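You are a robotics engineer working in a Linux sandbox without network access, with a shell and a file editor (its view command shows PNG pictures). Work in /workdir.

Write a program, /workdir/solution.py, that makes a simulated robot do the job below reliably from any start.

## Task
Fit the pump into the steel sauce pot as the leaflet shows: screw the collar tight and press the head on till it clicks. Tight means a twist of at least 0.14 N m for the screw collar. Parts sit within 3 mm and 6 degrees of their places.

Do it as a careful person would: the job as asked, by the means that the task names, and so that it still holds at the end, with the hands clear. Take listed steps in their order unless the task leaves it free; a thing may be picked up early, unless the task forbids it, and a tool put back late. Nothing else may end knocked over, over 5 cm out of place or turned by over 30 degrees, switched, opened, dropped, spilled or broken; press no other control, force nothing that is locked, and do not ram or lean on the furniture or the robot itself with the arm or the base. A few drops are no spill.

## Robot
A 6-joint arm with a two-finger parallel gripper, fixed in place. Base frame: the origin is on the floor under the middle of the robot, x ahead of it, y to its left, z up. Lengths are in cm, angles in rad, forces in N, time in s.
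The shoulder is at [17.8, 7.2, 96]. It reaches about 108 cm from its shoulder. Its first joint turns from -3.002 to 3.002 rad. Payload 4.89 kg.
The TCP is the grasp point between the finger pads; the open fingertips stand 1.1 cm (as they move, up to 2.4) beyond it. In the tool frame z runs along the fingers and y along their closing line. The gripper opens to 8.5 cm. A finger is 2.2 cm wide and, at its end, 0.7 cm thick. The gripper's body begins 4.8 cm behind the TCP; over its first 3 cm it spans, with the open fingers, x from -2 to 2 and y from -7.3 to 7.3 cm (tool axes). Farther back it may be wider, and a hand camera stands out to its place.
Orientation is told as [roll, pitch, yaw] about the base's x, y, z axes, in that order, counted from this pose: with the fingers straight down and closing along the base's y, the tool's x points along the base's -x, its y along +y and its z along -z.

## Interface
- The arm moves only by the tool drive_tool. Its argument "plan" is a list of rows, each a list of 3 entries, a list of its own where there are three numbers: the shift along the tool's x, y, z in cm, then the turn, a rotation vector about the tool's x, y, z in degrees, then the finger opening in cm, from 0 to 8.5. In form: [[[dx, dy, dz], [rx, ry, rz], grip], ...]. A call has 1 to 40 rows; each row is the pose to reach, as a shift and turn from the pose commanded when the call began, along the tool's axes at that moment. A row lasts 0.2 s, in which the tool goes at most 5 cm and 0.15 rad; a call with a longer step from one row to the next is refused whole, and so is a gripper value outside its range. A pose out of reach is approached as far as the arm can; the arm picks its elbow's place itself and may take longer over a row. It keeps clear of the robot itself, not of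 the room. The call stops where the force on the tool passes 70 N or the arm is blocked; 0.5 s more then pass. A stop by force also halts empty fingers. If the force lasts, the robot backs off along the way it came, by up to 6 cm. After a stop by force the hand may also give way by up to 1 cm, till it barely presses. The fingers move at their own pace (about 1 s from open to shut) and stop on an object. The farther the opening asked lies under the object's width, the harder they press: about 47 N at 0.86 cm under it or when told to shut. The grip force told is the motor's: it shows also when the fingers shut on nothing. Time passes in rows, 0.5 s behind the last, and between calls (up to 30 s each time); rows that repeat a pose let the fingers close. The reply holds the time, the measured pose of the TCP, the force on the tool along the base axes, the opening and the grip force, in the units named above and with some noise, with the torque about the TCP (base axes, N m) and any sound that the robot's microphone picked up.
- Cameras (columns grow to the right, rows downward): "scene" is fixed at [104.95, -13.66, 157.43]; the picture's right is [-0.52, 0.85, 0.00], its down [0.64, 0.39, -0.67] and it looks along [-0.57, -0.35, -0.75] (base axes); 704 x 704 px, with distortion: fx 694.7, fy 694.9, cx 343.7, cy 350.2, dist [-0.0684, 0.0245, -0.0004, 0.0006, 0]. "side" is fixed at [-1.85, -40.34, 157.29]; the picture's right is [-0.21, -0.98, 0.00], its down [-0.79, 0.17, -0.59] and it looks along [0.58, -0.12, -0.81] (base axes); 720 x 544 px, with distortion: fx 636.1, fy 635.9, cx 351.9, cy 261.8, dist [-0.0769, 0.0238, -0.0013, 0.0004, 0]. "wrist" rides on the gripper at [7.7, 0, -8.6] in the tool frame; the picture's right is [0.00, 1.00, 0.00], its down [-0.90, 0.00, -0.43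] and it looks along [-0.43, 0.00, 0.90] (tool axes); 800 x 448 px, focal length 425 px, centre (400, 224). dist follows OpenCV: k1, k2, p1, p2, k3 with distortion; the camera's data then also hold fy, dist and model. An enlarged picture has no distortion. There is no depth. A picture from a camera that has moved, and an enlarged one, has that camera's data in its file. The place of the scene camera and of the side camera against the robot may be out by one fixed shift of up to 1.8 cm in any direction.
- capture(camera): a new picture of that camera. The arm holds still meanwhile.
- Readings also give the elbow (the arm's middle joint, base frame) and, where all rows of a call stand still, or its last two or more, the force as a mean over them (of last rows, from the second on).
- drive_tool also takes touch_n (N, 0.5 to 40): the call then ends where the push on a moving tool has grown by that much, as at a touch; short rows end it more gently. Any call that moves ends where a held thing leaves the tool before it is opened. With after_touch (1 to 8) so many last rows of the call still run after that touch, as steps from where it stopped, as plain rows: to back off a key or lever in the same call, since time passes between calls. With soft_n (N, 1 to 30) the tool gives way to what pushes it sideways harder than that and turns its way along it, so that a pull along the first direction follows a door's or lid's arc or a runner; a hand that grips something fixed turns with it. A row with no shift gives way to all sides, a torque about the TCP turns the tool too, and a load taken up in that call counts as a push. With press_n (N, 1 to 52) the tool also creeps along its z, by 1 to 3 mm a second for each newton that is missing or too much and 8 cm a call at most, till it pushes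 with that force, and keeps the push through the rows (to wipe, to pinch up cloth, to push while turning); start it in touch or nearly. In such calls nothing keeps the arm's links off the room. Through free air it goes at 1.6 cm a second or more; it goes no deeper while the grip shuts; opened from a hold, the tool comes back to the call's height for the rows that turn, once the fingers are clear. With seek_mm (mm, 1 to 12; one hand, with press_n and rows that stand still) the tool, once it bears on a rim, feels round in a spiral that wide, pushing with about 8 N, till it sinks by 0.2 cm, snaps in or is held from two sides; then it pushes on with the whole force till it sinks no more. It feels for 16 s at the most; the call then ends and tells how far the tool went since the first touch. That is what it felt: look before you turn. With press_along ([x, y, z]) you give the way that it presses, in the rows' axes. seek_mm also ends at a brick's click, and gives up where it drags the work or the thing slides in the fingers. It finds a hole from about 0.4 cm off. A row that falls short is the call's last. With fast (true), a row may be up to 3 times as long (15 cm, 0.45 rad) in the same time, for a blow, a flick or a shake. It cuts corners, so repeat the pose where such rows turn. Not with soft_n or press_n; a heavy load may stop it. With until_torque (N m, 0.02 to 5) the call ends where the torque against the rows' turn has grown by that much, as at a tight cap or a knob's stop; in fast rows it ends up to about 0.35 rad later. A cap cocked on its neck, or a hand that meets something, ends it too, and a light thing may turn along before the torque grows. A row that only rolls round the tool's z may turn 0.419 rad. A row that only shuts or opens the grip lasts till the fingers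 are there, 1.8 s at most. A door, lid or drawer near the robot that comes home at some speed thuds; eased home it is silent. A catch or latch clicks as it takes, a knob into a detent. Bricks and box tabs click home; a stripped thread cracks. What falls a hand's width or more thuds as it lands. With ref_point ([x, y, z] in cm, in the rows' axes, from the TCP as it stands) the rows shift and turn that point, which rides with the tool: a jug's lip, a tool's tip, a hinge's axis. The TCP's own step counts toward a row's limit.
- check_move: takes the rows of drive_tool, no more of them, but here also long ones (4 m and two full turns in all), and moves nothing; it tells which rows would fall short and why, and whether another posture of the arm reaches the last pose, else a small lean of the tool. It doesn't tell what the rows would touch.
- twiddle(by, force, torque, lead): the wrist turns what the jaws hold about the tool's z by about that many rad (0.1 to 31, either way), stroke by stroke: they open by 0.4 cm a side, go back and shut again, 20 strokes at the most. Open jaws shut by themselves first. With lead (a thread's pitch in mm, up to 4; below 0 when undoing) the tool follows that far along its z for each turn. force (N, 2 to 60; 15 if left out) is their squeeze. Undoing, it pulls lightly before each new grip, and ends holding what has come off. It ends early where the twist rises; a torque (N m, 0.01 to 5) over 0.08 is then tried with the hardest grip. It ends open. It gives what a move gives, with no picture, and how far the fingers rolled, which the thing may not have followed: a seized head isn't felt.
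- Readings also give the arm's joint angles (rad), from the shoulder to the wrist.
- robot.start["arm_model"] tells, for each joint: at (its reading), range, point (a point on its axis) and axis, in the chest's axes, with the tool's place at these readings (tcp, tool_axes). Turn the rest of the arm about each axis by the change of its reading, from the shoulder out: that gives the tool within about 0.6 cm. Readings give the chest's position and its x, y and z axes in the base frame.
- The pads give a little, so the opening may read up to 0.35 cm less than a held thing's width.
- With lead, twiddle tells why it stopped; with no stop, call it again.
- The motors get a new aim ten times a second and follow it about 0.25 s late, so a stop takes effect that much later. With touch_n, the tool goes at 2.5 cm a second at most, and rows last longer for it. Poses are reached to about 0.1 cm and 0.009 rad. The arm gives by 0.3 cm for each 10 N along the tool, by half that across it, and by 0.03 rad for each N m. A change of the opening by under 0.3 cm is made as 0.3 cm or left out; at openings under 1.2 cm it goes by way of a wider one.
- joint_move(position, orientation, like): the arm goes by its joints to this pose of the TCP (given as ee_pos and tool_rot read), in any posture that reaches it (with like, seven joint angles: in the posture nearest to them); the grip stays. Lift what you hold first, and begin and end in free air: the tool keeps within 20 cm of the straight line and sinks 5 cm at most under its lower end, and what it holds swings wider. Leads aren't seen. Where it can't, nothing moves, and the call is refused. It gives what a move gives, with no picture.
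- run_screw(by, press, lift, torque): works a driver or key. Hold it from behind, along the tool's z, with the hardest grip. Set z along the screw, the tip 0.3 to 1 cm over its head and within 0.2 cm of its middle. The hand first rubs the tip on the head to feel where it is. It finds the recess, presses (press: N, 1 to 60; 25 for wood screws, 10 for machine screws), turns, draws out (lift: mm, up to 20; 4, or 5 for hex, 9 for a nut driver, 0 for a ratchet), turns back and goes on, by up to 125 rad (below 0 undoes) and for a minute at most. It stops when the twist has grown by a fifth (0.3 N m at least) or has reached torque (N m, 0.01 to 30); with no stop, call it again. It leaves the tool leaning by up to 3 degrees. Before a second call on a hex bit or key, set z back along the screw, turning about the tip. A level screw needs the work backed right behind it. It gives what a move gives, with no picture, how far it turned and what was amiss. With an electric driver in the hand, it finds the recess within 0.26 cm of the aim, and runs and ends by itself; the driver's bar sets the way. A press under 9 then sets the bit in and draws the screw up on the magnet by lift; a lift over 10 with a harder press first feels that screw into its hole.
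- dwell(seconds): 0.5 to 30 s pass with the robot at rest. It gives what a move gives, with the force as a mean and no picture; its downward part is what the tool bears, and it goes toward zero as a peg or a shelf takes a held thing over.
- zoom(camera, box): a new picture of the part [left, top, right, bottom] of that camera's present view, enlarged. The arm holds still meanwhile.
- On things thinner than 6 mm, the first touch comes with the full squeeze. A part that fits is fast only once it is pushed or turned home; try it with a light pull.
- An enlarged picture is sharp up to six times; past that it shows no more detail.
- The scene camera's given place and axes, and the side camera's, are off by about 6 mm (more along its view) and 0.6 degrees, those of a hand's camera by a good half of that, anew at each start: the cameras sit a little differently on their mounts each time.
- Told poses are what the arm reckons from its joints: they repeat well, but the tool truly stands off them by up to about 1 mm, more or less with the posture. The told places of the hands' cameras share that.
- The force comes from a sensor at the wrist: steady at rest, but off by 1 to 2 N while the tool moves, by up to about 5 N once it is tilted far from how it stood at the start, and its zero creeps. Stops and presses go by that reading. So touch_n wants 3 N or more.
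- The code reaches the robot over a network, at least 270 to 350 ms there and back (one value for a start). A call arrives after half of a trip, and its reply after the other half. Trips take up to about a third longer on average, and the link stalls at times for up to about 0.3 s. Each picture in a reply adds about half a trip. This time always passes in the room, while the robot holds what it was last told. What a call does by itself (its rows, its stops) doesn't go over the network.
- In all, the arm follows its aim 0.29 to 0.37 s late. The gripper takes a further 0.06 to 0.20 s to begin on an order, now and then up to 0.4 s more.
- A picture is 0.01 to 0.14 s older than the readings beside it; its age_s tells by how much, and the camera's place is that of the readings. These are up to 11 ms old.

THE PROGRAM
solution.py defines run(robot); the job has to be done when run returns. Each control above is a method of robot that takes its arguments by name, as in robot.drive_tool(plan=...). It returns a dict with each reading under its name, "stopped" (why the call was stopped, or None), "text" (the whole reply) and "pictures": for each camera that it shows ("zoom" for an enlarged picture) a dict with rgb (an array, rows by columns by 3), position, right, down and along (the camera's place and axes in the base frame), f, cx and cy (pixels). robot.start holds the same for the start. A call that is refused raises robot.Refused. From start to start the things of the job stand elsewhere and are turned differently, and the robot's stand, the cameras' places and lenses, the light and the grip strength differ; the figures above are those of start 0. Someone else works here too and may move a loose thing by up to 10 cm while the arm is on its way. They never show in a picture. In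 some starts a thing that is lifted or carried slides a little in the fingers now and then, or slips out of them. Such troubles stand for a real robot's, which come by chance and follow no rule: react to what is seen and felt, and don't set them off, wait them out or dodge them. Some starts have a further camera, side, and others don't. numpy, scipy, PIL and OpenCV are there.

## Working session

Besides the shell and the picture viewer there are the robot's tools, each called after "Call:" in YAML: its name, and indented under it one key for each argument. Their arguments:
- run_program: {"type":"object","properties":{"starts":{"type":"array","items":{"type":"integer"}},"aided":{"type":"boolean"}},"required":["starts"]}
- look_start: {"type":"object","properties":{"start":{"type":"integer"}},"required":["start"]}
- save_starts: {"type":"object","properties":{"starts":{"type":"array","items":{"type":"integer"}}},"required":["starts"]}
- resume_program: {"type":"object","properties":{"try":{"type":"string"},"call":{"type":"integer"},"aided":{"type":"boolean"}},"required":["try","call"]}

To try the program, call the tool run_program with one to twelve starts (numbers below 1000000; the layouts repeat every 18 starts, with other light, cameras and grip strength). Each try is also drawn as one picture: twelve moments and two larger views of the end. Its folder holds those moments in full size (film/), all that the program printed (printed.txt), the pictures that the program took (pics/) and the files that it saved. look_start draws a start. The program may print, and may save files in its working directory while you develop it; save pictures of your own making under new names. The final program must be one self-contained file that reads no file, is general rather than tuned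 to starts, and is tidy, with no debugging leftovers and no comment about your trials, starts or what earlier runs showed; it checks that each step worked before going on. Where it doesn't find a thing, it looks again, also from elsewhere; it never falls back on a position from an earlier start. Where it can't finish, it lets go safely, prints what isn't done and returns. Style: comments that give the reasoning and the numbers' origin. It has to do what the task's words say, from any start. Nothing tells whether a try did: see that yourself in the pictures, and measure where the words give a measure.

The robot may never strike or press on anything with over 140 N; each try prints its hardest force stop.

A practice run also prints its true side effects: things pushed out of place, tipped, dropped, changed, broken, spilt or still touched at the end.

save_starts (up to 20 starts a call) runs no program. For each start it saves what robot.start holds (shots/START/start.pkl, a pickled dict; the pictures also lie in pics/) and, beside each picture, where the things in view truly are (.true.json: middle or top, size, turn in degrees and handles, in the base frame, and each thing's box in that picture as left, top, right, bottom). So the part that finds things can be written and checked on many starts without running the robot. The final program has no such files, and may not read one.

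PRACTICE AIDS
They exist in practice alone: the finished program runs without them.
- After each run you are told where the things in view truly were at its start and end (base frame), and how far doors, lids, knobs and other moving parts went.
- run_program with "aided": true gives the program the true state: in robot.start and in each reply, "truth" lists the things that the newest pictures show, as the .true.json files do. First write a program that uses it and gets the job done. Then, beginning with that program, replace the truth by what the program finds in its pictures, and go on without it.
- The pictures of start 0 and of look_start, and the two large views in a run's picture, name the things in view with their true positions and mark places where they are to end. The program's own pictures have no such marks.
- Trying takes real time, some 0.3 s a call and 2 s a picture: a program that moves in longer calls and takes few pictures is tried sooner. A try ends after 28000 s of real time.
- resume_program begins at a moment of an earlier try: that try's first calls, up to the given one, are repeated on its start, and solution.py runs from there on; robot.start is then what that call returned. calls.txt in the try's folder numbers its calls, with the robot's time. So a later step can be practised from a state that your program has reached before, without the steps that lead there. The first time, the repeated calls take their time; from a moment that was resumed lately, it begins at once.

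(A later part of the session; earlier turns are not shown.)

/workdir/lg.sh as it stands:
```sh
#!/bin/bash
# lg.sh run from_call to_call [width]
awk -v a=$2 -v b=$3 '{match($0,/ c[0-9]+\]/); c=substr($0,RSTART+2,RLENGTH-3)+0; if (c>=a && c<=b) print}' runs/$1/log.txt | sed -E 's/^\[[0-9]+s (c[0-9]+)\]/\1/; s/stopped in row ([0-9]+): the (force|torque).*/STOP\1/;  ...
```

Call:
run_program:
  starts: [132,133,134,135,136,137,138,139]
  aided: true

```text
start 132: the program ran to its end; ended at 1173 s after 460 calls; force stops 0; side effects: none; picture: runs/026_start132/film.png
truly, at the start (base frame, cm): steel sauce pot middle [46.3, -60.5, 80.3], turned 5.0 degrees; pump barrel middle [65.1, -34.8, 75.3], turned -50.0 degrees; pump spring middle [58.3, -56.2, 75.8], turned -91.0 degrees; pump plunger middle [82.3, -45.3, 77.3], turned 24.0 degrees; screw collar middle [54.1, -46.6, 75.7], turned -28.0 degrees; pump head middle [36.2, -39.5, 75.5], turned -145.0 degrees
truly, at the end (base frame, cm): steel sauce pot middle [46.3, -60.5, 80.3], turned 5.0 degrees; pump barrel middle [46.2, -60.5, 82.6], turned -66.0 degrees; pump spring middle [46.3, -60.6, 84.0], turned -125.0 degrees; pump plunger middle [46.2, -60.5, 89.1], turned -31.0 degrees; screw collar middle [46.3, -60.5, 87.0], turned -153.0 degrees; pump head middle [46.3, -62.8, 92.9], turned 4.0 degrees
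c41 barrel slipped out of fingers; c115 spring slipped out of fingers; c170 plunger slipped out of fingers; c235 collar slipped out of fingers; c276 collar slipped out of fingers; c382 head slipped out of fingers; end 1173s pics 128 cpu 162

start 133: the program ran to its end; ended at 1055 s after 424 calls; force stops 0; side effects: none; picture: runs/026_start133/film.png
truly, at the start (base frame, cm): steel sauce pot middle [31.6, 47.2, 80.3], turned -140.0 degrees; pump barrel middle [31.6, 58.5, 75.3], turned -114.0 degrees; pump spring middle [51.1, 52.9, 75.8], turned 14.0 degrees; pump plunger middle [45.8, 38.4, 77.3], turned -163.0 degrees; screw collar middle [34.0, 31.7, 75.7], turned -35.0 degrees; pump head middle [43.7, 30.4, 75.5], turned 113.0 degrees; pump parts stand middle [40.9, 67.3, 76.2], turned -77.0 degrees
truly, at the end (base frame, cm): steel sauce pot middle [31.6, 47.2, 80.3], turned -140.0 degrees; pump barrel middle [31.6, 47.1, 82.6], turned -56.0 degrees; pump spring middle [31.5, 47.1, 84.0], turned -150.0 degrees; pump plunger middle [31.6, 47.2, 89.1], turned -150.0 degrees; screw collar middle [31.6, 47.2, 87.0], turned -16.0 degrees; pump head middle [30.0, 48.9, 92.9], turned -139.0 degrees
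c37 barrel slipped out of fingers; c89 spring slipped out of fingers; c117 there is no room to take spring; c171 plunger slipped out of fingers; c228 collar isn't where it was; c243 collar slipped out of fingers; c354 head slipped out of fingers; end 1055s pics 114 cpu 147

start 134: the program ran to its end; ended at 1043 s after 415 calls; force stops 0; side effects: none; picture: runs/026_start134/film.png
truly, at the start (base frame, cm): steel sauce pot middle [51.4, 43.1, 80.3], turned -10.0 degrees; pump barrel middle [29.3, 63.9, 75.3], turned 141.0 degrees; pump spring middle [50.3, 63.9, 75.8], turned -51.0 degrees; pump plunger middle [41.1, 61.7, 77.3], turned 132.0 degrees; screw collar middle [32.2, 49.7, 75.7], turned 77.0 degrees; pump head middle [51.3, 24.3, 75.5], turned 3.0 degrees
truly, at the end (base frame, cm): steel sauce pot middle [51.4, 43.1, 80.3], turned -10.0 degrees; pump barrel middle [51.4, 43.0, 82.6], turned 158.0 degrees; pump spring middle [51.5, 43.1, 84.0], turned 98.0 degrees; pump plunger middle [51.4, 43.0, 89.1], turned 114.0 degrees; screw collar middle [51.4, 43.1, 87.0], turned 44.0 degrees; pump head middle [51.0, 40.8, 92.9], turned -10.0 degrees
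c36 barrel slipped out of fingers; c61 barrel slipped out of fingers; c118 spring slipped out of fingers; c150 spring slipped out of fingers; c191 plunger slipped out of fingers; c234 collar slipped out of fingers; c345 head slipped out of fingers; end 1043s pics 112 cpu 127

start 135: the program ran to its end; ended at 1906 s after 801 calls; force stops 0; side effects: none; picture: runs/026_start135/film.png
truly, at the start (base frame, cm): steel sauce pot middle [25.3, -53.3, 80.3], turned 33.0 degrees; pump barrel middle [35.3, -43.1, 75.3], turned 120.0 degrees; pump spring middle [57.7, -44.5, 74.8], turned 117.0 degrees; pump plunger middle [54.2, -52.9, 74.8], turned 23.0 degrees; screw collar middle [27.7, -73.5, 75.7], turned 85.0 degrees; pump head middle [42.3, -63.7, 75.5], turned 10.0 degrees; pump parts stand middle [47.8, -45.6, 76.2], turned -153.0 degrees
truly, at the end (base frame, cm): steel sauce pot middle [25.3, -53.3, 80.3], turned 32.0 degrees; pump barrel middle [25.2, -53.3, 82.6], turned -128.0 degrees; pump spring middle [25.2, -53.2, 84.0], turned 11.0 degrees; pump plunger middle [25.3, -53.3, 89.1], turned -28.0 degrees; screw collar middle [25.3, -53.3, 87.0], turned -161.0 degrees; pump head middle [26.5, -55.2, 92.9], turned 32.0 degrees; pump parts stand middle [47.8, -45.6, 76.2], turned -153.0 degrees
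c51 barrel slipped out of fingers; c126 spring slipped out of fingers; c159 plunger slipped out of fingers; c225 collar slipped out of fingers; c298 collar doesn't go in; c348 collar doesn't go in; c397 collar doesn't go in; c447 collar doesn't go in; c512 collar doesn't go in; c564 collar doesn't go in; c679 head slipped out of fingers; c716 there is no clear way for arm; end 1906s pics 196 cpu 172

start 136: the program ran to its end; ended at 1226 s after 437 calls; force stops 0; side effects: sp head is still touched; picture: runs/026_start136/film.png
truly, at the start (base frame, cm): steel sauce pot middle [62.6, -42.0, 80.3], turned -42.0 degrees; pump barrel middle [90.4, -39.8, 76.2], turned 117.0 degrees; pump spring middle [74.7, -53.9, 75.8], turned -22.0 degrees; pump plunger middle [42.8, -53.9, 77.3], turned 169.0 degrees; screw collar middle [52.7, -60.3, 75.7], turned -99.0 degrees; pump head middle [66.0, -61.5, 75.5], turned 87.0 degrees
truly, at the end (base frame, cm): steel sauce pot middle [62.6, -42.1, 80.3], turned -43.0 degrees; pump barrel middle [62.6, -42.1, 82.6], turned 35.0 degrees; pump spring middle [62.7, -42.1, 84.0], turned 32.0 degrees; pump plunger middle [62.7, -42.1, 89.1], turned 26.0 degrees; screw collar middle [62.6, -42.1, 87.0], turned -93.0 degrees; pump head middle [86.5, -32.5, 94.7], turned -125.0 degrees; pump parts stand middle [83.3, -45.1, 76.2], turned -170.0 degrees
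c35 barrel slipped out of fingers; c102 spring slipped out of fingers; c144 plunger slipped out of fingers; c207 collar slipped out of fingers; c317 head slipped out of fingers; c359 no table was felt under head; c369 no table was felt under head; c379 no table was felt under head; c389 no table was felt under head; c399 no table was felt under head; c410 no table was felt under head; c422 no table was felt under head; c434 no table was felt under head; c435 there is no room to lay head dow; c436 there is no room to lay head dow; Not done (no table was felt under the head): press the head on; turn the spout over the label
end 1226s pics 98 cpu 134

start 137: the program ran to its end; ended at 1044 s after 363 calls; force stops 0; side effects: none; picture: runs/026_start137/film.png
truly, at the start (base frame, cm): steel sauce pot middle [44.5, 50.9, 80.3], turned -109.0 degrees; pump barrel middle [36.0, 83.9, 75.3], turned 76.0 degrees; pump spring middle [41.1, 63.8, 76.8], turned -36.0 degrees; pump plunger middle [55.4, 36.6, 77.3], turned 9.0 degrees; screw collar middle [42.1, 33.5, 75.7], turned -37.0 degrees; pump head middle [30.2, 55.1, 75.5], turned -127.0 degrees; leaflet middle [71.0, 40.7, 87.3], turned -85.0 degrees; fountain crown middle [46.8, -8.5, 75.3], turned 90.0 degrees
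truly, at the end (base frame, cm): steel sauce pot middle [44.5, 50.9, 80.3], turned -109.0 degrees; pump barrel middle [44.4, 50.9, 86.8], turned -129.0 degrees; pump spring middle [40.6, 69.6, 74.8], turned 163.0 degrees; pump plunger middle [55.4, 36.6, 77.3], turned 9.0 degrees; screw collar middle [42.1, 33.5, 75.7], turned -37.0 degrees; pump head middle [30.2, 55.1, 75.5], turned -127.0 degrees; fountain crown middle [46.8, -8.5, 75.3], turned 90.0 degrees; leaflet middle [71.0, 40.7, 87.3], turned -85.0 degrees
c36 barrel slipped out of fingers; c67 barrel slipped out of fingers; c126 barrel slipped out of fingers; c176 barrel wasn't found; c222 barrel wasn't found; c268 barrel wasn't found; c314 barrel wasn't found; c360 barrel wasn't found; Not done (the barrel wasn't found): set the barrel into the pot; drop the spring into the barrel; set the plunger on the spring; put the collar on; screw the collar tight; press the head on; turn the spout over the label
end 1044s pics 162 cpu 290

start 138: the program ran to its end; ended at 1531 s after 598 calls; force stops 0; side effects: none; picture: runs/026_start138/film.png
truly, at the start (base frame, cm): steel sauce pot middle [31.5, 43.3, 80.3], turned 88.0 degrees; pump barrel middle [45.5, 56.4, 75.3], turned -60.0 degrees; pump spring middle [43.1, 46.4, 75.8], turned 100.0 degrees; pump plunger middle [55.8, 60.7, 77.3], turned -13.0 degrees; screw collar middle [49.6, 41.7, 75.7], turned 56.0 degrees; pump head middle [38.0, 29.6, 75.5], turned -147.0 degrees
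truly, at the end (base frame, cm): steel sauce pot middle [31.6, 43.3, 80.3], turned 88.0 degrees; pump barrel middle [31.5, 43.3, 82.6], turned 135.0 degrees; pump spring middle [31.3, 43.2, 84.0], turned 84.0 degrees; pump plunger middle [31.5, 43.3, 89.1], turned -19.0 degrees; screw collar middle [31.6, 43.3, 87.0], turned -142.0 degrees; pump head middle [33.8, 43.2, 92.9], turned 88.0 degrees
c52 barrel slipped out of fingers; c124 spring slipped out of fingers; c150 spring isn't where it was; c157 there is no room to take spring; c166 arm can't get there; c261 plunger slipped out of fingers; c283 collar slipped out of fingers; c352 collar doesn't go in; c403 collar doesn't go in; c517 head slipped out of fingers; end 1531s pics 168 cpu 204

start 139: the program ran to its end; ended at 1044 s after 416 calls; force stops 0; side effects: none; picture: runs/026_start139/film.png
truly, at the start (base frame, cm): steel sauce pot middle [53.1, 63.5, 80.3], turned 90.0 degrees; pump barrel middle [47.5, 49.8, 75.3], turned -12.0 degrees; pump spring middle [28.3, 67.7, 75.8], turned 167.0 degrees; pump plunger middle [54.9, 54.2, 77.3], turned 78.0 degrees; screw collar middle [49.0, 36.2, 75.7], turned -9.0 degrees; pump head middle [35.9, 55.3, 75.5], turned -40.0 degrees
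truly, at the end (base frame, cm): steel sauce pot middle [53.1, 63.4, 80.3], turned 90.0 degrees; pump barrel middle [53.1, 63.4, 82.6], turned -110.0 degrees; pump spring middle [53.0, 63.4, 84.0], turned 158.0 degrees; pump plunger middle [53.1, 63.4, 89.1], turned -142.0 degrees; screw collar middle [53.1, 63.4, 87.0], turned 10.0 degrees; pump head middle [55.4, 63.4, 92.9], turned 90.0 degrees
c36 barrel slipped out of fingers; c112 spring slipped out of fingers; c167 plunger slipped out of fingers; c216 collar slipped out of fingers; c326 head slipped out of fingers; end 1044s pics 116 cpu 149
```

```bash
cd /workdir; ./lg.sh 026_start136 338 381 | grep -v -E "fit (pot|stand)|find" | cut -c1-180; echo; ./lg.sh 026_start137 112 140 | grep -v -E "fit (pot|stand|collar|head|plunger|spring|leaflet)|find" | cut -c1-180 | head -50
```

```text
c339 > take_stock .
c339 fit leaflet v[91, 92, 93, 94, 95] q0.53 w12 <[66.59 -68.23 73.96] tilt0.0 yaw-176> moved [-0.35 -0.22 0.] 
c339 fit head v[91, 92, 93, 94, 95] q0.47 w-47 <[55.81 -45.82 73.96] tilt0.0 yaw-78> moved [0.34 -0.13 0.] E [-0.03 0.04 0.11] tilt 149 
c339 fit head v[91, 92, 93, 94, 95] q0.50 w1 <[56.37 -45.68 77.06] tilt180.0 yaw-86> moved [0.23 0. 0.] E [0.25 0.15 0.11] tilt 149 
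c339 fit head v[91, 92, 93, 94, 95] q0.44 w-59 <[57.91 -45.24 75.16] tilt75.0 yaw-82> moved [0. 0.12 0.] E [0.46 0.35 -0.18] tilt 149 
c339 fit head v[91, 92, 93, 94, 95] q0.37 w-139 <[54.03 -46.35 75.16] tilt75.0 yaw-76> moved [0.39 -0.26 0.] E [-0.24 -0.13 -0.18] tilt 149 
c339 fit head v[91, 92, 93, 94, 95] q0.35 w-73 <[58.86 -74.49 77.06] tilt180.0 yaw104> moved [-0.13 -0.33 0.] E [2. -24.18 0.11] tilt 149 
c339 fit head v[91, 92, 93, 94, 95] q0.30 w-91 <[56.99 -74.75 75.16] tilt75.0 yaw101> moved [-0.17 -0.36 0.] E [1.72 -24.09 -0.18] tilt 149 
c339 fit head v[91, 92, 93, 94, 95] q0.33 w-103 <[58.54 -73.24 73.96] tilt0.0 yaw107> moved [-0.09 0.13 0.] E [1.56 -22.96 0.11] tilt 149 
c339 fit head v[91, 92, 93, 94, 95] q0.31 w-94 <[60.39 -74.12 75.16] tilt75.0 yaw99> moved [-0.16 -0.17 0.] E [2.25 -23.98 -0.18] tilt 149 
c339 fit head v[91, 92, 93, 94, 95] q0.20 w-348 <[69.35 -70.85 73.96] tilt0.0 yaw133> moved [0.06 -0.17 0.] E [11.49 -21.09 0.11] tilt 149 
c339 fit head v[91, 92, 93, 94, 95] q0.23 w-256 <[69.44 -72.74 75.16] tilt75.0 yaw118> moved [0.52 -0.64 0.] E [13.38 -21.9 -0.18] tilt 149 
c339 fit head v[91, 92, 93, 94, 95] q0.25 w-306 <[68.93 -69.76 77.06] tilt180.0 yaw139> moved [-0.22 0.09 0.] E [10.91 -20.16 0.11] tilt 149 
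c339 fit head v[91, 92, 93, 94, 95] q0.25 w-325 <[68.77 -67.61 75.16] tilt75.0 yaw-176> moved [-0.27 -0.11 0.] E [10.28 -21.18 -0.18] tilt 149 
c339 > examine head <[56.37 -45.68 77.06] tilt180.0 yaw-86>
c343 fit head v[96, 97] q0.49 w-5 <[54.01 -46.09 75.56] tilt76.6 yaw-75> moved [0.28 -0.08 0.23] E [-0.25 0.19 -0.2] tilt 149 
c343 fit head v[96, 97] q0.47 w-17 <[56.23 -45.5 73.29] tilt9.9 yaw-80> moved [0.34 0.19 -0.73] E [0.1 0.25 -0.68] tilt 149 
c343 fit head v[96, 97] q0.35 w-81 <[55.85 -45.84 77.39] tilt168.2 yaw-72> moved [0.45 -0.1 0.25] E [0. 0.35 0.06] tilt 149 
c343 fit head v[96, 97] q0.49 w-3 <[57.88 -45.2 74.02] tilt51.0 yaw-84> moved [0. 0.3 -0.43] E [0.63 0.4 -0.74] tilt 149 
c343 fit head v[96, 97] q0.61 w60 <[57.83 -45.16 73.36] tilt42.0 yaw-84> moved [0.15 0.07 -0.41] E [0.74 0.45 -1.13] tilt 149 
c343 fit head v[96, 97] q0.61 w62 <[57.82 -45.17 73.36] tilt41.6 yaw-84> moved [-0. -0. 0.] E [0.74 0.45 -1.13] tilt 149 
c343 = True cpu2
c343 > pick head
c343 = (<[57.82 -45.17 73.36] tilt41.6 yaw-84>,<[-0.48 0.83 4.28] tilt155.0 yaw-60>,3.76,1.30) cpu2
c343 > take head <[57.82 -45.17 73.36] tilt41.6 yaw-84> <[-0.48 0.83 4.28] tilt155.0 yaw-60> 3.76 1.30
c345 fit head v[98] q0.56 w19 <[57.77 -45.11 73.36] tilt41.6 yaw-82> moved [-0.01 0.02 0.] E [0.78 0.49 -1.13] tilt 149 
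c348 drive 12 {'touch_n': 4.0} [55.59, -45.32, 77.18] F [-1.0, 2.8, 0.4] Mz -0.11 w 5.07 q7 -1.569 
c349 drive 2 {} [55.62, -45.34, 77.34] F [-1.26, 3.33, 3.75] Mz -0.1 w 3.6 q7 -1.567 
c350 > lay_down
c350 > laying head <[-0.54 0.94 4.4] tilt155.0 yaw-60> 3.60
c350 = <[40.65 -58.4 73.96] tilt0.0 yaw-60> cpu0
c352 drive 17 {'touch_n': 4.0} [41.19, -57.44, 77.29] F [1.1, 0.8, 1.4] Mz -0.04 w 3.6 q7 -2.19 
c353 > laying head <[-0.54 0.94 4.4] tilt155.0 yaw-60> 3.60
c353 = <[45.65 -51.4 73.96] tilt0.0 yaw-60> cpu0
c355 drive 17 {'touch_n': 4.0} [46.21, -50.52, 77.42] F [1.5, 1.3, 1.0] Mz -0.04 w 3.6 q7 -2.042 
c356 > laying head <[-0.54 0.94 4.4] tilt155.0 yaw-60> 3.60
c356 = <[38.65 -45.4 73.96] tilt0.0 yaw-60> cpu0
c358 drive 18 {'touch_n': 4.0} [39.16, -44.5, 77.37] F [1.6, 1.0, 0.6] Mz -0.05 w 3.6 q7 -2.091 
c359 !! Setback('no table was felt under the head')
c359 > back_off
c360 > fit head
c360 > lay_down
c360 > laying head <[-0.54 0.94 4.4] tilt155.0 yaw-60> 3.60
c360 = <[32.65 -52.4 73.96] tilt0.0 yaw-60> cpu0
c362 drive 17 {'touch_n': 4.0} [33.13, -51.47, 77.36] F [2.0, 0.8, 0.4] Mz -0.08 w 3.57 q7 -2.265 
c363 > laying head <[-0.54 0.94 4.4] tilt155.0 yaw-60> 3.60
c363 = <[28.65 -60.4 73.96] tilt0.0 yaw-60> cpu0
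c365 drive 17 {'touch_n': 4.0} [29.16, -59.46, 77.38] F [1.8, 1.1, 0.6] Mz -0.05 w 3.57 q7 -2.384 
c366 > laying head <[-0.54 0.94 4.4] tilt155.0 yaw-60> 3.60
c366 = <[36.65 -66.4 73.96] tilt0.0 yaw-60> cpu0
c368 drive 18 {'touch_n': 4.0} [37.24, -65.51, 77.38] F [1.6, 1.2, 1.0] Mz -0.05 w 3.57 q7 -2.288 
c369 !! Setback('no table was felt under the head')
c369 > back_off
c370 > fit head
c370 > lay_down
c370 > laying head <[-0.54 0.94 4.4] tilt155.0 yaw-60> 3.60
c370 = <[27.65 -68.4 73.96] tilt0.0 yaw-60> cpu0
c372 drive 16 {'touch_n': 4.0} [28.24, -67.45, 77.34] F [1.7, 1.1, 0.8] Mz -0.05 w 3.57 q7 -2.44 
c373 > laying head <[-0.54 0.94 4.4] tilt155.0 yaw-60> 3.60
c373 = <[21. -59.31 73.96] tilt0.0 yaw-90> cpu0
c375 drive 17 {'touch_n': 4.0} [21.97, -58.69, 77.28] F [1.4, 0.0, 1.3] Mz -0.05 w 3.57 q7 -1.922 
c376 > laying head <[-0.54 0.94 4.4] tilt155.0 yaw-60> 3.60
c376 = <[23. -51.31 73.96] tilt0.0 yaw-90> cpu0
c378 drive 17 {'touch_n': 4.0} [23.98, -50.76, 77.41] F [1.9, -0.3, 1.4] Mz -0.06 w 3.57 q7 -1.845 
c379 !! Setback('no table was felt under the head')
c379 > back_off
c380 > fit head
c380 > lay_down
c380 > laying head <[-0.54 0.94 4.4] tilt155.0 yaw-60> 3.60
c380 = <[29. -45.31 73.96] tilt0.0 yaw-90> cpu0

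c112 drive 12 {'touch_n': 4.0} [43.02, 15.42, 77.39] F [0.1, -0.4, 0.5] Mz 0.01 w 3.88 q7 -0.915 
c114 > insert barrel
c114 > sight barrel 4.54
c117 fit barrel v[48] q0.77 w57 <[50.21 42.94 87.54] tilt44.2 yaw-121> moved [-0.06 -0.04 0.04] E [0.14 0.22 -0.14] tilt 47 
c117 fit barrel v[48] q0.93 w93 <[50.01 42.6 87.78] tilt46.4 yaw-123> moved [-0.11 -0.16 0.1] E [0.06 0.06 -0.06] tilt 47 
c117 = [44.47 50.91 86.59] cpu0
c121 drive 38 {'touch_n': 4.0} [44.21, 49.5, 99.43] F [0.0, 0.8, 1.4] Mz -0.15 w 2.44 q7 -0.702 STOP3
c122 > sight barrel 4.54
c125 fit barrel v[50] q0.29 w-47 <[50.16 42.61 87.7] tilt46.4 yaw-124> moved [0.03 -0.07 0.02] E [0.34 0.98 -0.24] tilt 52 
c125 fit barrel v[50] q0.92 w85 <[49.6 41.35 88.29] tilt51.6 yaw-128> moved [-0.23 -0.89 0.17] E [0.03 0.1 -0.03] tilt 52 
c125 = [44.48 50.89 86.59] cpu0
c126 drive 18 {} [44.13, 49.52, 100.69] F [-0.6, 1.2, 1.5] Mz -0.2 w 1.36 q7 -0.632 stopped in row 18: the held thing left the tool; the commanded pose is now the measure
c126 !! Setback('the barrel slipped out of the fingers')
c126 > back_off
c128 > fit barrel
c128 > confirm barrel
c128 > inspect barrel (0,1.50,3)
c132 fit barrel v[51, 52] q0.27 w-82 <[43.86 51.68 77.04] tilt4.4 yaw-100> moved [-0.32 0.36 0.03] E [-0.31 0.42 -4.18] tilt 27 
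c132 fit barrel v[51, 52] q0.29 w-78 <[44.3 50.95 78.59] tilt1.5 yaw-100> moved [0.01 -0.05 0.1] E [0.03 -0.03 -2.61] tilt 27 
c132 fit barrel v[51, 52] q0.20 w-120 <[43.76 51.08 79.65] tilt6.8 yaw-100> moved [0.05 -0.06 -0.38] E [-0.01 -0.03 -1.58] tilt 27 
c132 = False cpu1
c132 > examine barrel <[44.45 50.91 85.19] tilt0.0 yaw0>
c136 fit barrel v[53, 54] q0.24 w-163 <[45.68 44.72 86.39] tilt85.4 yaw164> moved [-0.19 -0.01 0.3] E [-2.51 -2.09 0.04] tilt 27 
c136 fit barrel v[53, 54] q0.21 w-177 <[45.74 44.78 85.98] tilt84.4 yaw160> moved [0.06 0.06 0.] E [-2.45 -2.03 -0.27] tilt 27 
c136 fit barrel v[53, 54] q0.18 w-202 <[53.37 47.45 86.27] tilt84.7 yaw121> moved [-0.43 0.17 0.25] E [4.72 0.16 -0.01] tilt 27 
c136 fit barrel v[53, 54] q0.17 w-202 <[53.32 47.84 85.98] tilt84.4 yaw123> moved [-0.15 0.27 0.] E [4.59 0.45 -0.27] tilt 27 
c138 fit barrel v[54, 55] q0.20 w-215 <[42.33 45.15 87.2] tilt83.8 yaw79> moved [-0.1 0.7 1.28] E [1.01 -1.11 1.] tilt 27 
c138 fit barrel v[54, 55] q0.24 w-156 <[41.7 44.68 85.39] tilt82.7 yaw99> moved [-0.48 0.41 -0.4] E [-3.73 -0.76 -0.69] tilt 27 
c138 fit barrel v[54, 55] q0.23 w-165 <[41.55 44.76 85.98] tilt84.4 yaw97> moved [-0.03 0.13 0.] E [-3.78 -0.64 -0.27] tilt 27 
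c140 fit barrel v[55, 56] q0.15 w-239 <[42.26 44.31 85.67] tilt82.8 yaw57> moved [0.3 -0.72 -0.14] E [1.49 -2.37 -0.43] tilt 27 
c140 fit barrel v[55, 56] q0.15 w-241 <[42.11 44.69 85.98] tilt84.4 yaw57> moved [0.08 0.19 0.] E [1.53 -2.16 -0.27] tilt 27 
c140 fit barrel v[55, 56] q0.26 w-136 <[41.73 44.3 84.82] tilt80.8 yaw76> moved [-0.43 -0.22 -0.77] E [-3.68 -1.17 -1.09] tilt 27 
c140 = False cpu3
c140 > survey
```

```bash
cd /workdir && wc -l /tmp/t25.txt; grep -c NONE /tmp/t25.txt; grep NONE /tmp/t25.txt | cut -c1-120; tail -3 /tmp/t25.txt
```

```text
144 /tmp/t25.txt
2
L8 spring rest1 thing NONE pot10.8 cl32.8 (7s)
L15 plunger rest1 thing NONE pot2.9 cl37.8 (5s)
L17 plunger rest1 thing  w1.8 s110 t15 ->95  w1.0 s45 t50 (1s)
L17 collar rest1 thing  w4.9 s54 t41 (0s)
L17 collar rest1 thing  w4.9 s54 t46 (0s)
```

```bash
cd /workdir && cat src/30_vision.py
```

```text
# --------------------------------------------------------------------------------------
# Vision. Only the wrist camera measures: it can go close, and its error can be found.
# --------------------------------------------------------------------------------------

def ramp(values, low, high):
    return np.clip((values - low) / (high - low), 0, 1)


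def blur(image, sigma):
    return cv2.GaussianBlur(image, (0, 0), sigma)


def disc(diameter):
    size = 2 * int(diameter / 2) + 1
    return cv2.getStructuringElement(cv2.MORPH_ELLIPSE, (size, size))


def sample(image, pixels):
    pixels = pixels.astype(np.float32)
    return cv2.remap(image, pixels[..., 0], pixels[..., 1], cv2.INTER_LINEAR,
                     borderMode=cv2.BORDER_REPLICATE)


def fill(shape, outlines):
    """Mask of the convex hulls of these sets of pixel positions."""
    mask = np.zeros(shape, np.uint8)
    for outline in outlines:
        sixteenths = np.round(np.clip(outline, -2e4, 2e4) * 16).astype(np.int32)
        cv2.fillConvexPoly(mask, cv2.convexHull(sixteenths), 1, shift=4)
    return mask


def camera_pose(picture):
    return frame_of_axes(unit(picture["down"]), unit(picture["along"]), picture["position"])


class Eye:
    """What is known of the wrist camera: its mount, the mount's error, the table's tone."""

    def __init__(self, picture, tool):
        self.told_mount = invert(tool) @ camera_pose(picture)
        self.error = np.eye(4)
        self.f, self.shape = picture["f"], picture["rgb"].shape[:2]
        self.table_tone = np.zeros(3, np.float32)

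    @property
    def mount(self):
        return self.told_mount @ self.error

    def learn_table(self, views):
        """The table is the bluest large surface; colours are judged against it, which
        takes out the light's and the camera's cast."""
        tones = np.concatenate([view.tones[::4, ::4][view.free[::4, ::4]] for view in views])
        warmth = tones[:, 0]
        bluest = np.median(warmth[warmth < np.percentile(warmth, 25)])
        self.table_tone = np.median(tones[abs(warmth - bluest) < 0.08], 0)


class View:
    """One wrist picture. `hidden` are hulls that ride with the hand in front of the scene."""

    def __init__(self, eye, picture, tool, opening, hidden=()):
        self.eye, self.tool, self.rgb = eye, tool, picture["rgb"]
        self.told, self.f, self.shape = camera_pose(picture), picture["f"], self.rgb.shape[:2]
        self.centre = np.array([picture["cx"], picture["cy"]]) - 0.5
        fingers = self.mask([carry(tool, box.corners) for box in finger_boxes(opening)])
        self.past_fingers = cv2.dilate(fingers, disc(self.f / 50)) == 0
        self.free = self.past_fingers & (cv2.dilate(self.mask(hidden), disc(self.f / 30)) == 0)

    @property
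    def camera(self):
        return self.told @ self.eye.error

    def pixels(self, points, error=np.eye(4)):
        local = carry(invert(self.camera @ error), points)
        return self.f * local[..., :2] / np.maximum(local[..., 2:], 0.5) + self.centre

    def scale(self, point):
        """Pixels for each cm at that point."""
        return self.f / max(carry(invert(self.camera), point)[2], 0.5)

    def mask(self, hulls):
        ahead = [hull[carry(invert(self.camera), hull)[:, 2] > 0.5] for hull in hulls]
        return fill(self.shape, [self.pixels(hull) for hull in ahead if len(hull)])

    def read(self, image, pixels):
        """The image's values at these pixels, and zero outside it."""
        column, row = np.moveaxis(np.round(pixels).astype(int), -1, 0)
        inside = (row >= 0) & (row < self.shape[0]) & (column >= 0) & (column < self.shape[1])
        return image[row * inside, column * inside] * inside

    def onto_level(self, points, height):
        """Where the rays through these points meet the level at that height."""
        rays = points - self.camera[:3, 3]
        drop = (height - self.camera[2, 3]) / np.minimum(rays[..., 2:], -1e-3)
        return self.camera[:3, 3] + rays * drop

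    def ground(self, pixels, height):
        local = np.c_[(pixels - self.centre) / self.f, np.ones(len(pixels))]
        return self.onto_level(carry(self.camera, local), height)

    def plan(self, image, corner, count, step):
        """The image as a map of the level through `corner`, count x count cells."""
        lens = np.array([[self.f, 0, self.centre[0]], [0, self.f, self.centre[1]], [0, 0, 1]])
        level = np.array([[step, 0, corner[0]], [0, step, corner[1]], [0, 0, corner[2]], [0, 0, 1]])
        return cv2.warpPerspective(image, lens @ invert(self.camera)[:3] @ level, (count, count),
                                   flags=cv2.INTER_LINEAR | cv2.WARP_INVERSE_MAP)

    def tones(self):
        """Warmth (red over blue), greenness and lightness as logarithms, so that shade
        leaves the first two alone. The 12 keeps the grain of dark pixels small."""
        red, green, blue = cv2.split(np.log(blur(self.rgb.astype(np.float32), 0.8) + 12))
        return cv2.merge([red - blue, green - (red + blue) / 2, (red + green + blue) / 3])

    def paint(self):
        """How surely each pixel has each colour. Against the table (spread 0.04), white and
        steel are warmer by 0.2 to 0.3, the stand is greener by 0.17, brown is less green
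        by 0.08 where it isn't nearly black, and red by over 0.2."""
        warmth, green, light = cv2.split(self.tones - self.eye.table_tone)
        other, stand, red = ramp(warmth, 0.07, 0.17), ramp(green, 0.06, 0.12), ramp(-green, 0.13, 0.2)
        brown = other * np.maximum(ramp(-green, 0.035, 0.065), ramp(-light, 0.5, 0.9))
        white = ramp(warmth, 0.14, 0.24) * ramp(light, -0.45, -0.1) * (1 - brown)
        return {"table": (1 - other) * (1 - stand), "green": stand, "red": red,
                "brown": brown * (1 - red), "white": white, "steel": other}

    def coil(self, point):
        """Where there are stripes as fine as the spring's 0.4 cm pitch would be at that
        point. Closing less opening answers to them up to their outline, not to one edge."""
        kernel = disc(max(0.5 * self.scale(point), 5))
        fine = blur(np.log(self.rgb.astype(np.float32) + 30), 0.7)
        depth = (cv2.morphologyEx(fine, cv2.MORPH_CLOSE, kernel)
                 - cv2.morphologyEx(fine, cv2.MORPH_OPEN, kernel))
        return cv2.morphologyEx(ramp(depth.max(2), 0.06, 0.2), cv2.MORPH_CLOSE, kernel)

    def closed(self, point):
        """Where neither table nor stand shows, but for gaps as narrow as the spring's."""
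        covered = 1 - self.paint["table"] - self.paint["green"]
        return cv2.morphologyEx(covered, cv2.MORPH_CLOSE, disc(max(0.5 * self.scale(point), 3)))

    def evidence(self, colour, point, on_steel):
        """From +1 where a pixel has that colour to -1 where it shows what things lie on."""
        if on_steel:
            return 2 * (self.coil(point) if colour == "wire" else self.paint[colour]) - 1
        if colour == "wire":
            return self.closed(point) * (1.5 + 0.5 * blur(self.coil(point), 1.5)) - 1
        return self.paint[colour] - self.paint["table"] - self.paint["green"] * (colour != "green")

    def edge_image(self, thing, point):
        """The picture in which to look for the thing's edges; the spring's gaps are closed."""
        if thing.colours != ["wire"]:
            return self.tones * np.float32([1.3, 2.0, 0.8])
        sigma = 0.04 * self.scale(point) + 0.5
        return 0.2 * sigma * blur(cv2.merge([self.coil(point), self.closed(point)]), sigma)


# ---- Finding: outlines are matched on maps of the table, so that all views add up. ----

def find_pots(views, shoulder_heights, around, span):
    """Likely places of the pot's foot, best first: a steel disc with table all round it,
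    at the height where the views agree on it."""
    step = 0.4
    count = int(2 * span / step)
    radius = norm(np.stack(np.mgrid[-18:19, -18:19], -1)) * step
    inside = (radius > POT_RADIUS - 1.3) & (radius < POT_RADIUS - 0.1)
    outside = (radius > POT_RADIUS + 0.2) & (radius < POT_RADIUS + 1.4)
    kernel = (inside / inside.sum() - outside / outside.sum()).astype(np.float32)
    scores = np.zeros((len(shoulder_heights), count, count), np.float32)
    for view in views:
        evidence = (view.paint["steel"] - 0.5) * view.free
        for score, height in zip(scores, shoulder_heights):
            level = view.plan(evidence, np.r_[around[:2] - span, height], count, step)
            response = cv2.filter2D(level, -1, kernel)
            score += response * abs(response)
    best = scores.max(0)
    rows, columns = np.nonzero((best == ndimage.maximum_filter(best, 15)) & (best > 0.2))
    found = [(best[row, column], *(around[:2] - span + step * np.array([column, row])),
              shoulder_heights[scores[:, row, column].argmax()] - POT_SHOULDER)
             for row, column in zip(rows, columns)]
    return [np.array(place) for _, *place in sorted(found, reverse=True)]


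def seeds_of(thing, views, maps, height, allowed):
    """Places on the table with a blob of the thing's main colour and about its width."""
    width = min(np.ptp(thing.corners, axis=0))
    found = []
    for view, evidence in zip(views, maps):
        sigma = 0.3 * width * view.f / (view.camera[2, 3] - height) / 2
        half = cv2.pyrDown(evidence[thing.colours[0]])
        blobs = blur(half, sigma) - blur(half, 2.5 * sigma)
        rows, columns = np.nonzero((blobs == ndimage.maximum_filter(blobs, int(4 * sigma) + 3))
                                   & (blobs > 0.25) & (blur(half, sigma) > -0.3))
        places = view.ground(2.0 * np.c_[columns, rows], height)
        found += [(blobs[row, column], place) for row, column, place, ok
                  in zip(rows, columns, places, allowed(places)) if ok]
    seeds = []
    for _, place in sorted(found, key=lambda entry: -entry[0]):
        if all(norm(place - seed) > 0.5 * width + 0.5 for seed in seeds):
            seeds.append(place)
    return seeds[:12]


def match_at(thing, views, maps, seed, table, rest):
    """(score, pose) of the best yaw and place near the seed for this way of resting. A view
    scores 1 where the outline is filled with the right colours and bare table lies round it."""
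    step = max(0.14, thing.size / 30)
    half, play = int((thing.size + 2.5) / step), int((0.4 * thing.size + 1.2) / step)
    corner = seed - step * (half + play) * np.array([1, 1, 0])
    levels = [(view, {colour: view.plan(image, corner, 2 * (half + play) + 1, step)
                      for colour, image in evidence.items()})
              for view, evidence in zip(views, maps) if view.read(view.free, view.pixels(seed))]
    # The gap keeps a thin tube or spout that lies a little off from counting against itself.
    gap, band = disc(0.16 * thing.size / step), disc((0.16 * thing.size + 1.0) / step)
    best = (-1.0, None)
    for yaw in circle_steps(1 if thing.lathed and abs(rest[2, 2]) > 0.99 else 30) if levels else ():
        pose, total = shift(np.r_[seed[:2], table]) @ spin(yaw) @ rest, 0
        for view, level in levels:
            masks = {colour: fill((2 * half + 1,) * 2, [
                (view.onto_level(hull, seed[2]) - seed)[:, :2] / step + half
                for hull in thing.hulls(pose, colour)]) for colour in thing.colours}
            outside, score = 1 - cv2.dilate(np.max(list(masks.values()), 0), gap), 0
            for colour, mask in masks.items():
                around = cv2.dilate(mask, band) * outside
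                kernel = mask / max(mask.sum(), 1) - around / max(around.sum(), 1)
                score += cv2.matchTemplate(level[colour], kernel.astype(np.float32), cv2.TM_CCORR)
            # Cubes let one clear view count for more than several doubtful ones.
            total += (score / (2 * len(masks))) ** 3
        row, column = np.unravel_index(total.argmax(), total.shape)
        if np.cbrt(total.max()) > best[0]:
            best = np.cbrt(total.max()), shift([(column - play) * step, (row - play) * step, 0]) @ pose
    return best


def colour_maps(thing, views, height, known, on_steel):
    """The evidence for the thing's colours in each view. What the fingers or the `known`
    things cover counts neither for nor against."""
    maps = []
    for view in views:
        covered = view.mask([hull for other in known for hull in other.hulls(other.pose)])
        usable = view.free & (cv2.dilate(covered, disc(5)) == 0)
        below = np.r_[view.camera[:2, 3], height]
        maps.append({colour: view.evidence(colour, below, on_steel) * usable
                     for colour in thing.colours})
    return maps


def find(thing, views, level, allowed, known, on_steel=False):
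    """Candidates for a thing lying on that level, best first: for each place its score and
    one pose for every way of resting that matches about as well as the best."""
    height = level + min(carry(rest, thing.middle)[2] for rest in thing.rests) + 0.4
    maps = colour_maps(thing, views, height, known, on_steel)
    found = []
    for seed in seeds_of(thing, views, maps, height, allowed):
        matches = sorted((match_at(thing, views, maps, seed, level, rest) for rest in thing.rests),
                         key=lambda match: -match[0])
        top = matches[0][0]
        if top > 0.35:
            found.append((top, [pose for score, pose in matches if score > 0.75 * top]))
    candidates = []
    for score, poses in sorted(found, key=lambda entry: -entry[0]):
        if all(norm(carry(poses[0], thing.middle) - carry(others[0], thing.middle)) > 3
               for _, others in candidates):
            candidates.append((score, poses))
    return candidates


# ---- Measuring: the model's edges are laid onto the pictures' edges. ----

def outline_of(view, hulls, spacing):
    """Points (in the room) on the outline of these convex hulls, and its picture normals."""
    pictured = [view.pixels(hull) for hull in hulls]
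    points, normals = [], []
    for hull, pixels in zip(hulls, pictured):
        loop = cv2.convexHull(pixels.astype(np.float32), returnPoints=False)[:, 0]
        loop = np.r_[loop, loop[0]]
        sides = np.diff(pixels[loop], axis=0)
        run = np.r_[0, np.cumsum(norm(sides))]
        stations = np.arange(spacing / 2, run[-1], spacing)
        points.append(np.stack([np.interp(stations, run, axis) for axis in hull[loop].T], -1))
        normals.append(unit(sides[np.searchsorted(run, stations) - 1])[:, ::-1] * [1, -1])
    points, normals = np.concatenate(points), np.concatenate(normals)
    outer = view.read(fill(view.shape, pictured), view.pixels(points) + 2.5 * normals) == 0
    return points[outer], normals[outer]


def edges_of(view, thing, pose, others, usable):
    """The outline and rims that this view can see past the thing itself and the others."""
    spacing = max(0.15, thing.size / 30)
    eye = view.camera[:3, 3]
    edges = [outline_of(view, thing.hulls(pose), spacing * view.scale(carry(pose, thing.middle)))]
    for radius, height, side in thing.rims:
        if side * (carry(invert(pose), eye)[2] - height) > 0:
            points = carry(pose, ring(radius, height, int(2 * np.pi * radius / spacing) + 16))
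            pixels = view.pixels(points)
            edges.append((points, unit(np.roll(pixels, 1, 0) - np.roll(pixels, -1, 0))[:, ::-1] * [1, -1]))
    points, normals = (np.concatenate(column) for column in zip(*edges))
    rays = points[:, None] + unit(eye - points)[:, None] * (0.1 * 1.45 ** np.arange(14))[:, None]
    seen = view.read(usable, view.pixels(points))
    for blocker, place in [(thing, pose)] + [(other, other.pose) for other in others]:
        seen &= blocker.distance(rays, place).min(1) > -0.03
    return points[seen], normals[seen]


def steps_across(image, pixels, normals, reach, scale):
    """Along each normal, the four clearest steps in the image: offsets (cm) and weights."""
    offsets = np.arange(-int(reach * scale) - 3, int(reach * scale) + 4)
    lines = pixels[:, None] + normals[:, None] * offsets[:, None]
    along = normals[:, None, ::-1] * [1, -1]
    profile = np.mean([sample(image, lines + k * along) for k in (-1.5, 0, 1.5)], 0)
    profile = profile.reshape(*lines.shape[:2], -1)
    strength = norm(profile[:, 2:] - profile[:, :-2])
    before, here, after = strength[:, :-2], strength[:, 1:-1], strength[:, 2:]
    peaks = np.where((here >= before) & (here > after), here, 0)
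    places = offsets[2:-2] + 0.5 * (before - after) / np.minimum(before - 2 * here + after, -1e-6)
    best = np.argsort(-peaks, 1)[:, :4]
    # Grain makes steps of about 0.02; a faint true edge 0.06.
    return (np.take_along_axis(places, best, 1) / scale,
            ramp(np.take_along_axis(peaks, best, 1), 0.02, 0.1))


def freedom(shifts, turns=(0, 0, 0), axes=np.eye(3)):
    """How far a pose may be off (one sigma; cm and rad) along and about these axes."""
    columns = np.kron(np.eye(2), axes) * np.r_[shifts, turns]
    return columns[:, columns.any(0)]


class Fit:
    """The pose, near a guess, in which a thing's edges meet most edges in the views.
    quality: the share of its edges that do; weight: their number less those that don't.
    With `lens` (a freedom, too) the error of the camera's mount is fitted along."""

    def __init__(self, thing, guess, views, free, others=(), reach=0.9, pivot=None,
                 lens=np.zeros((6, 0)), held=False):
        self.thing, self.guess, self.views, self.others = thing, guess, views, others
        self.free, self.lens, self.held = free, lens, held
        self.pivot = carry(guess, thing.middle) if pivot is None else pivot
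        self.images = [view.edge_image(thing, self.pivot) for view in views]
        self.state = np.zeros(free.shape[1] + lens.shape[1])
        self.random = np.random.default_rng(0)
        self.quality = self.weight = 0.0
        stages = [(reach, 0.15), (reach / 2, 0.09), (0.25, 0.05), (0.15, 0), (0.15, 0)]
        for stage, (span, tolerance) in enumerate(stages):
            if not self.observe(span, max(tolerance, thing.fuzz)):
                break
            step = self.polish(self.search(0.5 ** stage) if stage < 2 else 0 * self.state)
            self.state += step
            support = self.support(step, 1.4).max(-1)
            self.quality, self.weight = support.mean(), (2 * support - 1).sum()
        self.pose, self.error = self.poses(self.state)

    def poses(self, state):
        count = self.free.shape[1]
        return (nudge(self.free @ state[:count], self.pivot) @ self.guess,
                nudge(self.lens @ state[count:], np.zeros(3)))

    def observe(self, span, tolerance):
        """Collect the steps near each edge point, and how the state moves the point."""
        pose, error = self.poses(self.state)
        varied = [self.poses(self.state + 0.01 * axis) for axis in np.eye(len(self.state))]
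        rows = []
        for view, image in zip(self.views, self.images):
            usable = view.past_fingers if self.held else view.free
            points, normals = edges_of(view, self.thing, pose, self.others, usable)
            if len(points):
                scale, pixels = view.scale(self.pivot), view.pixels(points, error)
                local = carry(invert(pose), points)
                moves = [((view.pixels(carry(p, local), e) - pixels) * normals).sum(1) for p, e in varied]
                rows.append((np.stack(moves, 1) / (0.01 * scale),
                             *steps_across(image, pixels, normals, span, scale),
                             np.full((len(points), 1), max(tolerance, 0.7 / scale))))
        if sum(len(row[0]) for row in rows) < 15:
            self.quality = self.weight = 0.0
            return False
        self.slopes, self.offsets, self.strengths, self.tolerance = map(np.concatenate, zip(*rows))
        return True

    def support(self, steps, slack=1.0):
        misses = self.offsets - (steps @ self.slopes.T)[..., None]
        return self.strengths * np.exp(-0.5 * (misses / (slack * self.tolerance)) ** 2)

    def search(self, spread):
        """Random search that narrows on its best tenth: a wrong edge nearby can't trap it."""
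        steps = self.random.normal(0, spread, (400, len(self.state)))
        steps[0] = 0
        for _ in range(6):
            gains = 0.3 * self.support(steps).max(-1).sum(-1) - 0.5 * norm(self.state + steps) ** 2
            best = steps[np.argsort(-gains)[:40]]
            mixes = self.random.normal(0, 1.1 / np.sqrt(40), (200, 40))
            steps = np.r_[best, best[:10].mean(0) + mixes @ (best - best.mean(0))]
        return best[0]

    def polish(self, step):
        """Least squares on each point's best step; neighbours err alike, by about 0.5 mm."""
        every = np.arange(len(self.slopes))
        for _ in range(6):
            support = self.support(step, 1.3)
            chosen = support.argmax(1)
            weighted = self.slopes.T * support[every, chosen] / 0.05 ** 2
            step = np.linalg.solve(weighted @ self.slopes + np.eye(len(step)),
                                   weighted @ self.offsets[every, chosen] - self.state)
        return step


def label_profiles(sightings):
    """Round the pot's wall, degree by degree: its brownness, the step in its tones, and how
    squarely it was seen. A sighting is a view and where the pot's foot stood in it."""
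    outward = heading(np.radians(np.arange(360)))
    brown, step, weight = np.zeros((3, 360))
    for view, foot in sightings:
        wall = foot + POT_RADIUS * outward + LABEL_HEIGHTS[:, None, None] * UP
        pixels = view.pixels(wall)
        facing = (unit(view.camera[:3, 3] - wall) * outward).sum(-1)
        sight = (ramp(facing, 0.1, 0.5) * view.read(view.free, pixels)).mean(0)
        tones = sample(view.tones, pixels).mean(0)
        brown += sight * sample(view.paint["brown"], pixels).mean(0)
        step += sight * norm(np.roll(tones, 1, 0) - np.roll(tones, -1, 0))
        weight += sight
    return brown / (weight + 0.05), step / (weight + 0.05), weight


def find_label(sightings):
    """(azimuth, sure): the middle of the brown label. Its width is known, so one end that
    was well seen makes it sure. Where it wasn't seen at all, this gives the least seen side."""
    brown, step, weight = label_profiles(sightings)
    votes = np.minimum(weight, 1) * (np.minimum(brown, 0.6) - 0.3)
    scores = ndimage.uniform_filter1d(votes, 2 * LABEL_HALF_ANGLE + 1, mode="wrap")
    middles, trusts = [], []
    for side in (-1, 1):
        near = scores.argmax() + side * LABEL_HALF_ANGLE + np.arange(-5, 6)
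        end = near[step[near % 360].argmax()]
        peak, beside = end + np.arange(-1, 2), side * np.arange(3, 10)
        middles.append(np.average(peak, weights=step[peak % 360] + 1e-6) - side * LABEL_HALF_ANGLE)
        contrast = (brown[(end - beside) % 360] - brown[(end + beside) % 360]).mean()
        trusts.append(max(contrast, 1e-3) * np.clip(weight[end % 360], 1e-3, 1))
    middle = np.radians(np.average(middles, weights=np.square(trusts)))
    return middle, scores.max() > 0.06 and max(trusts) > 0.25
```

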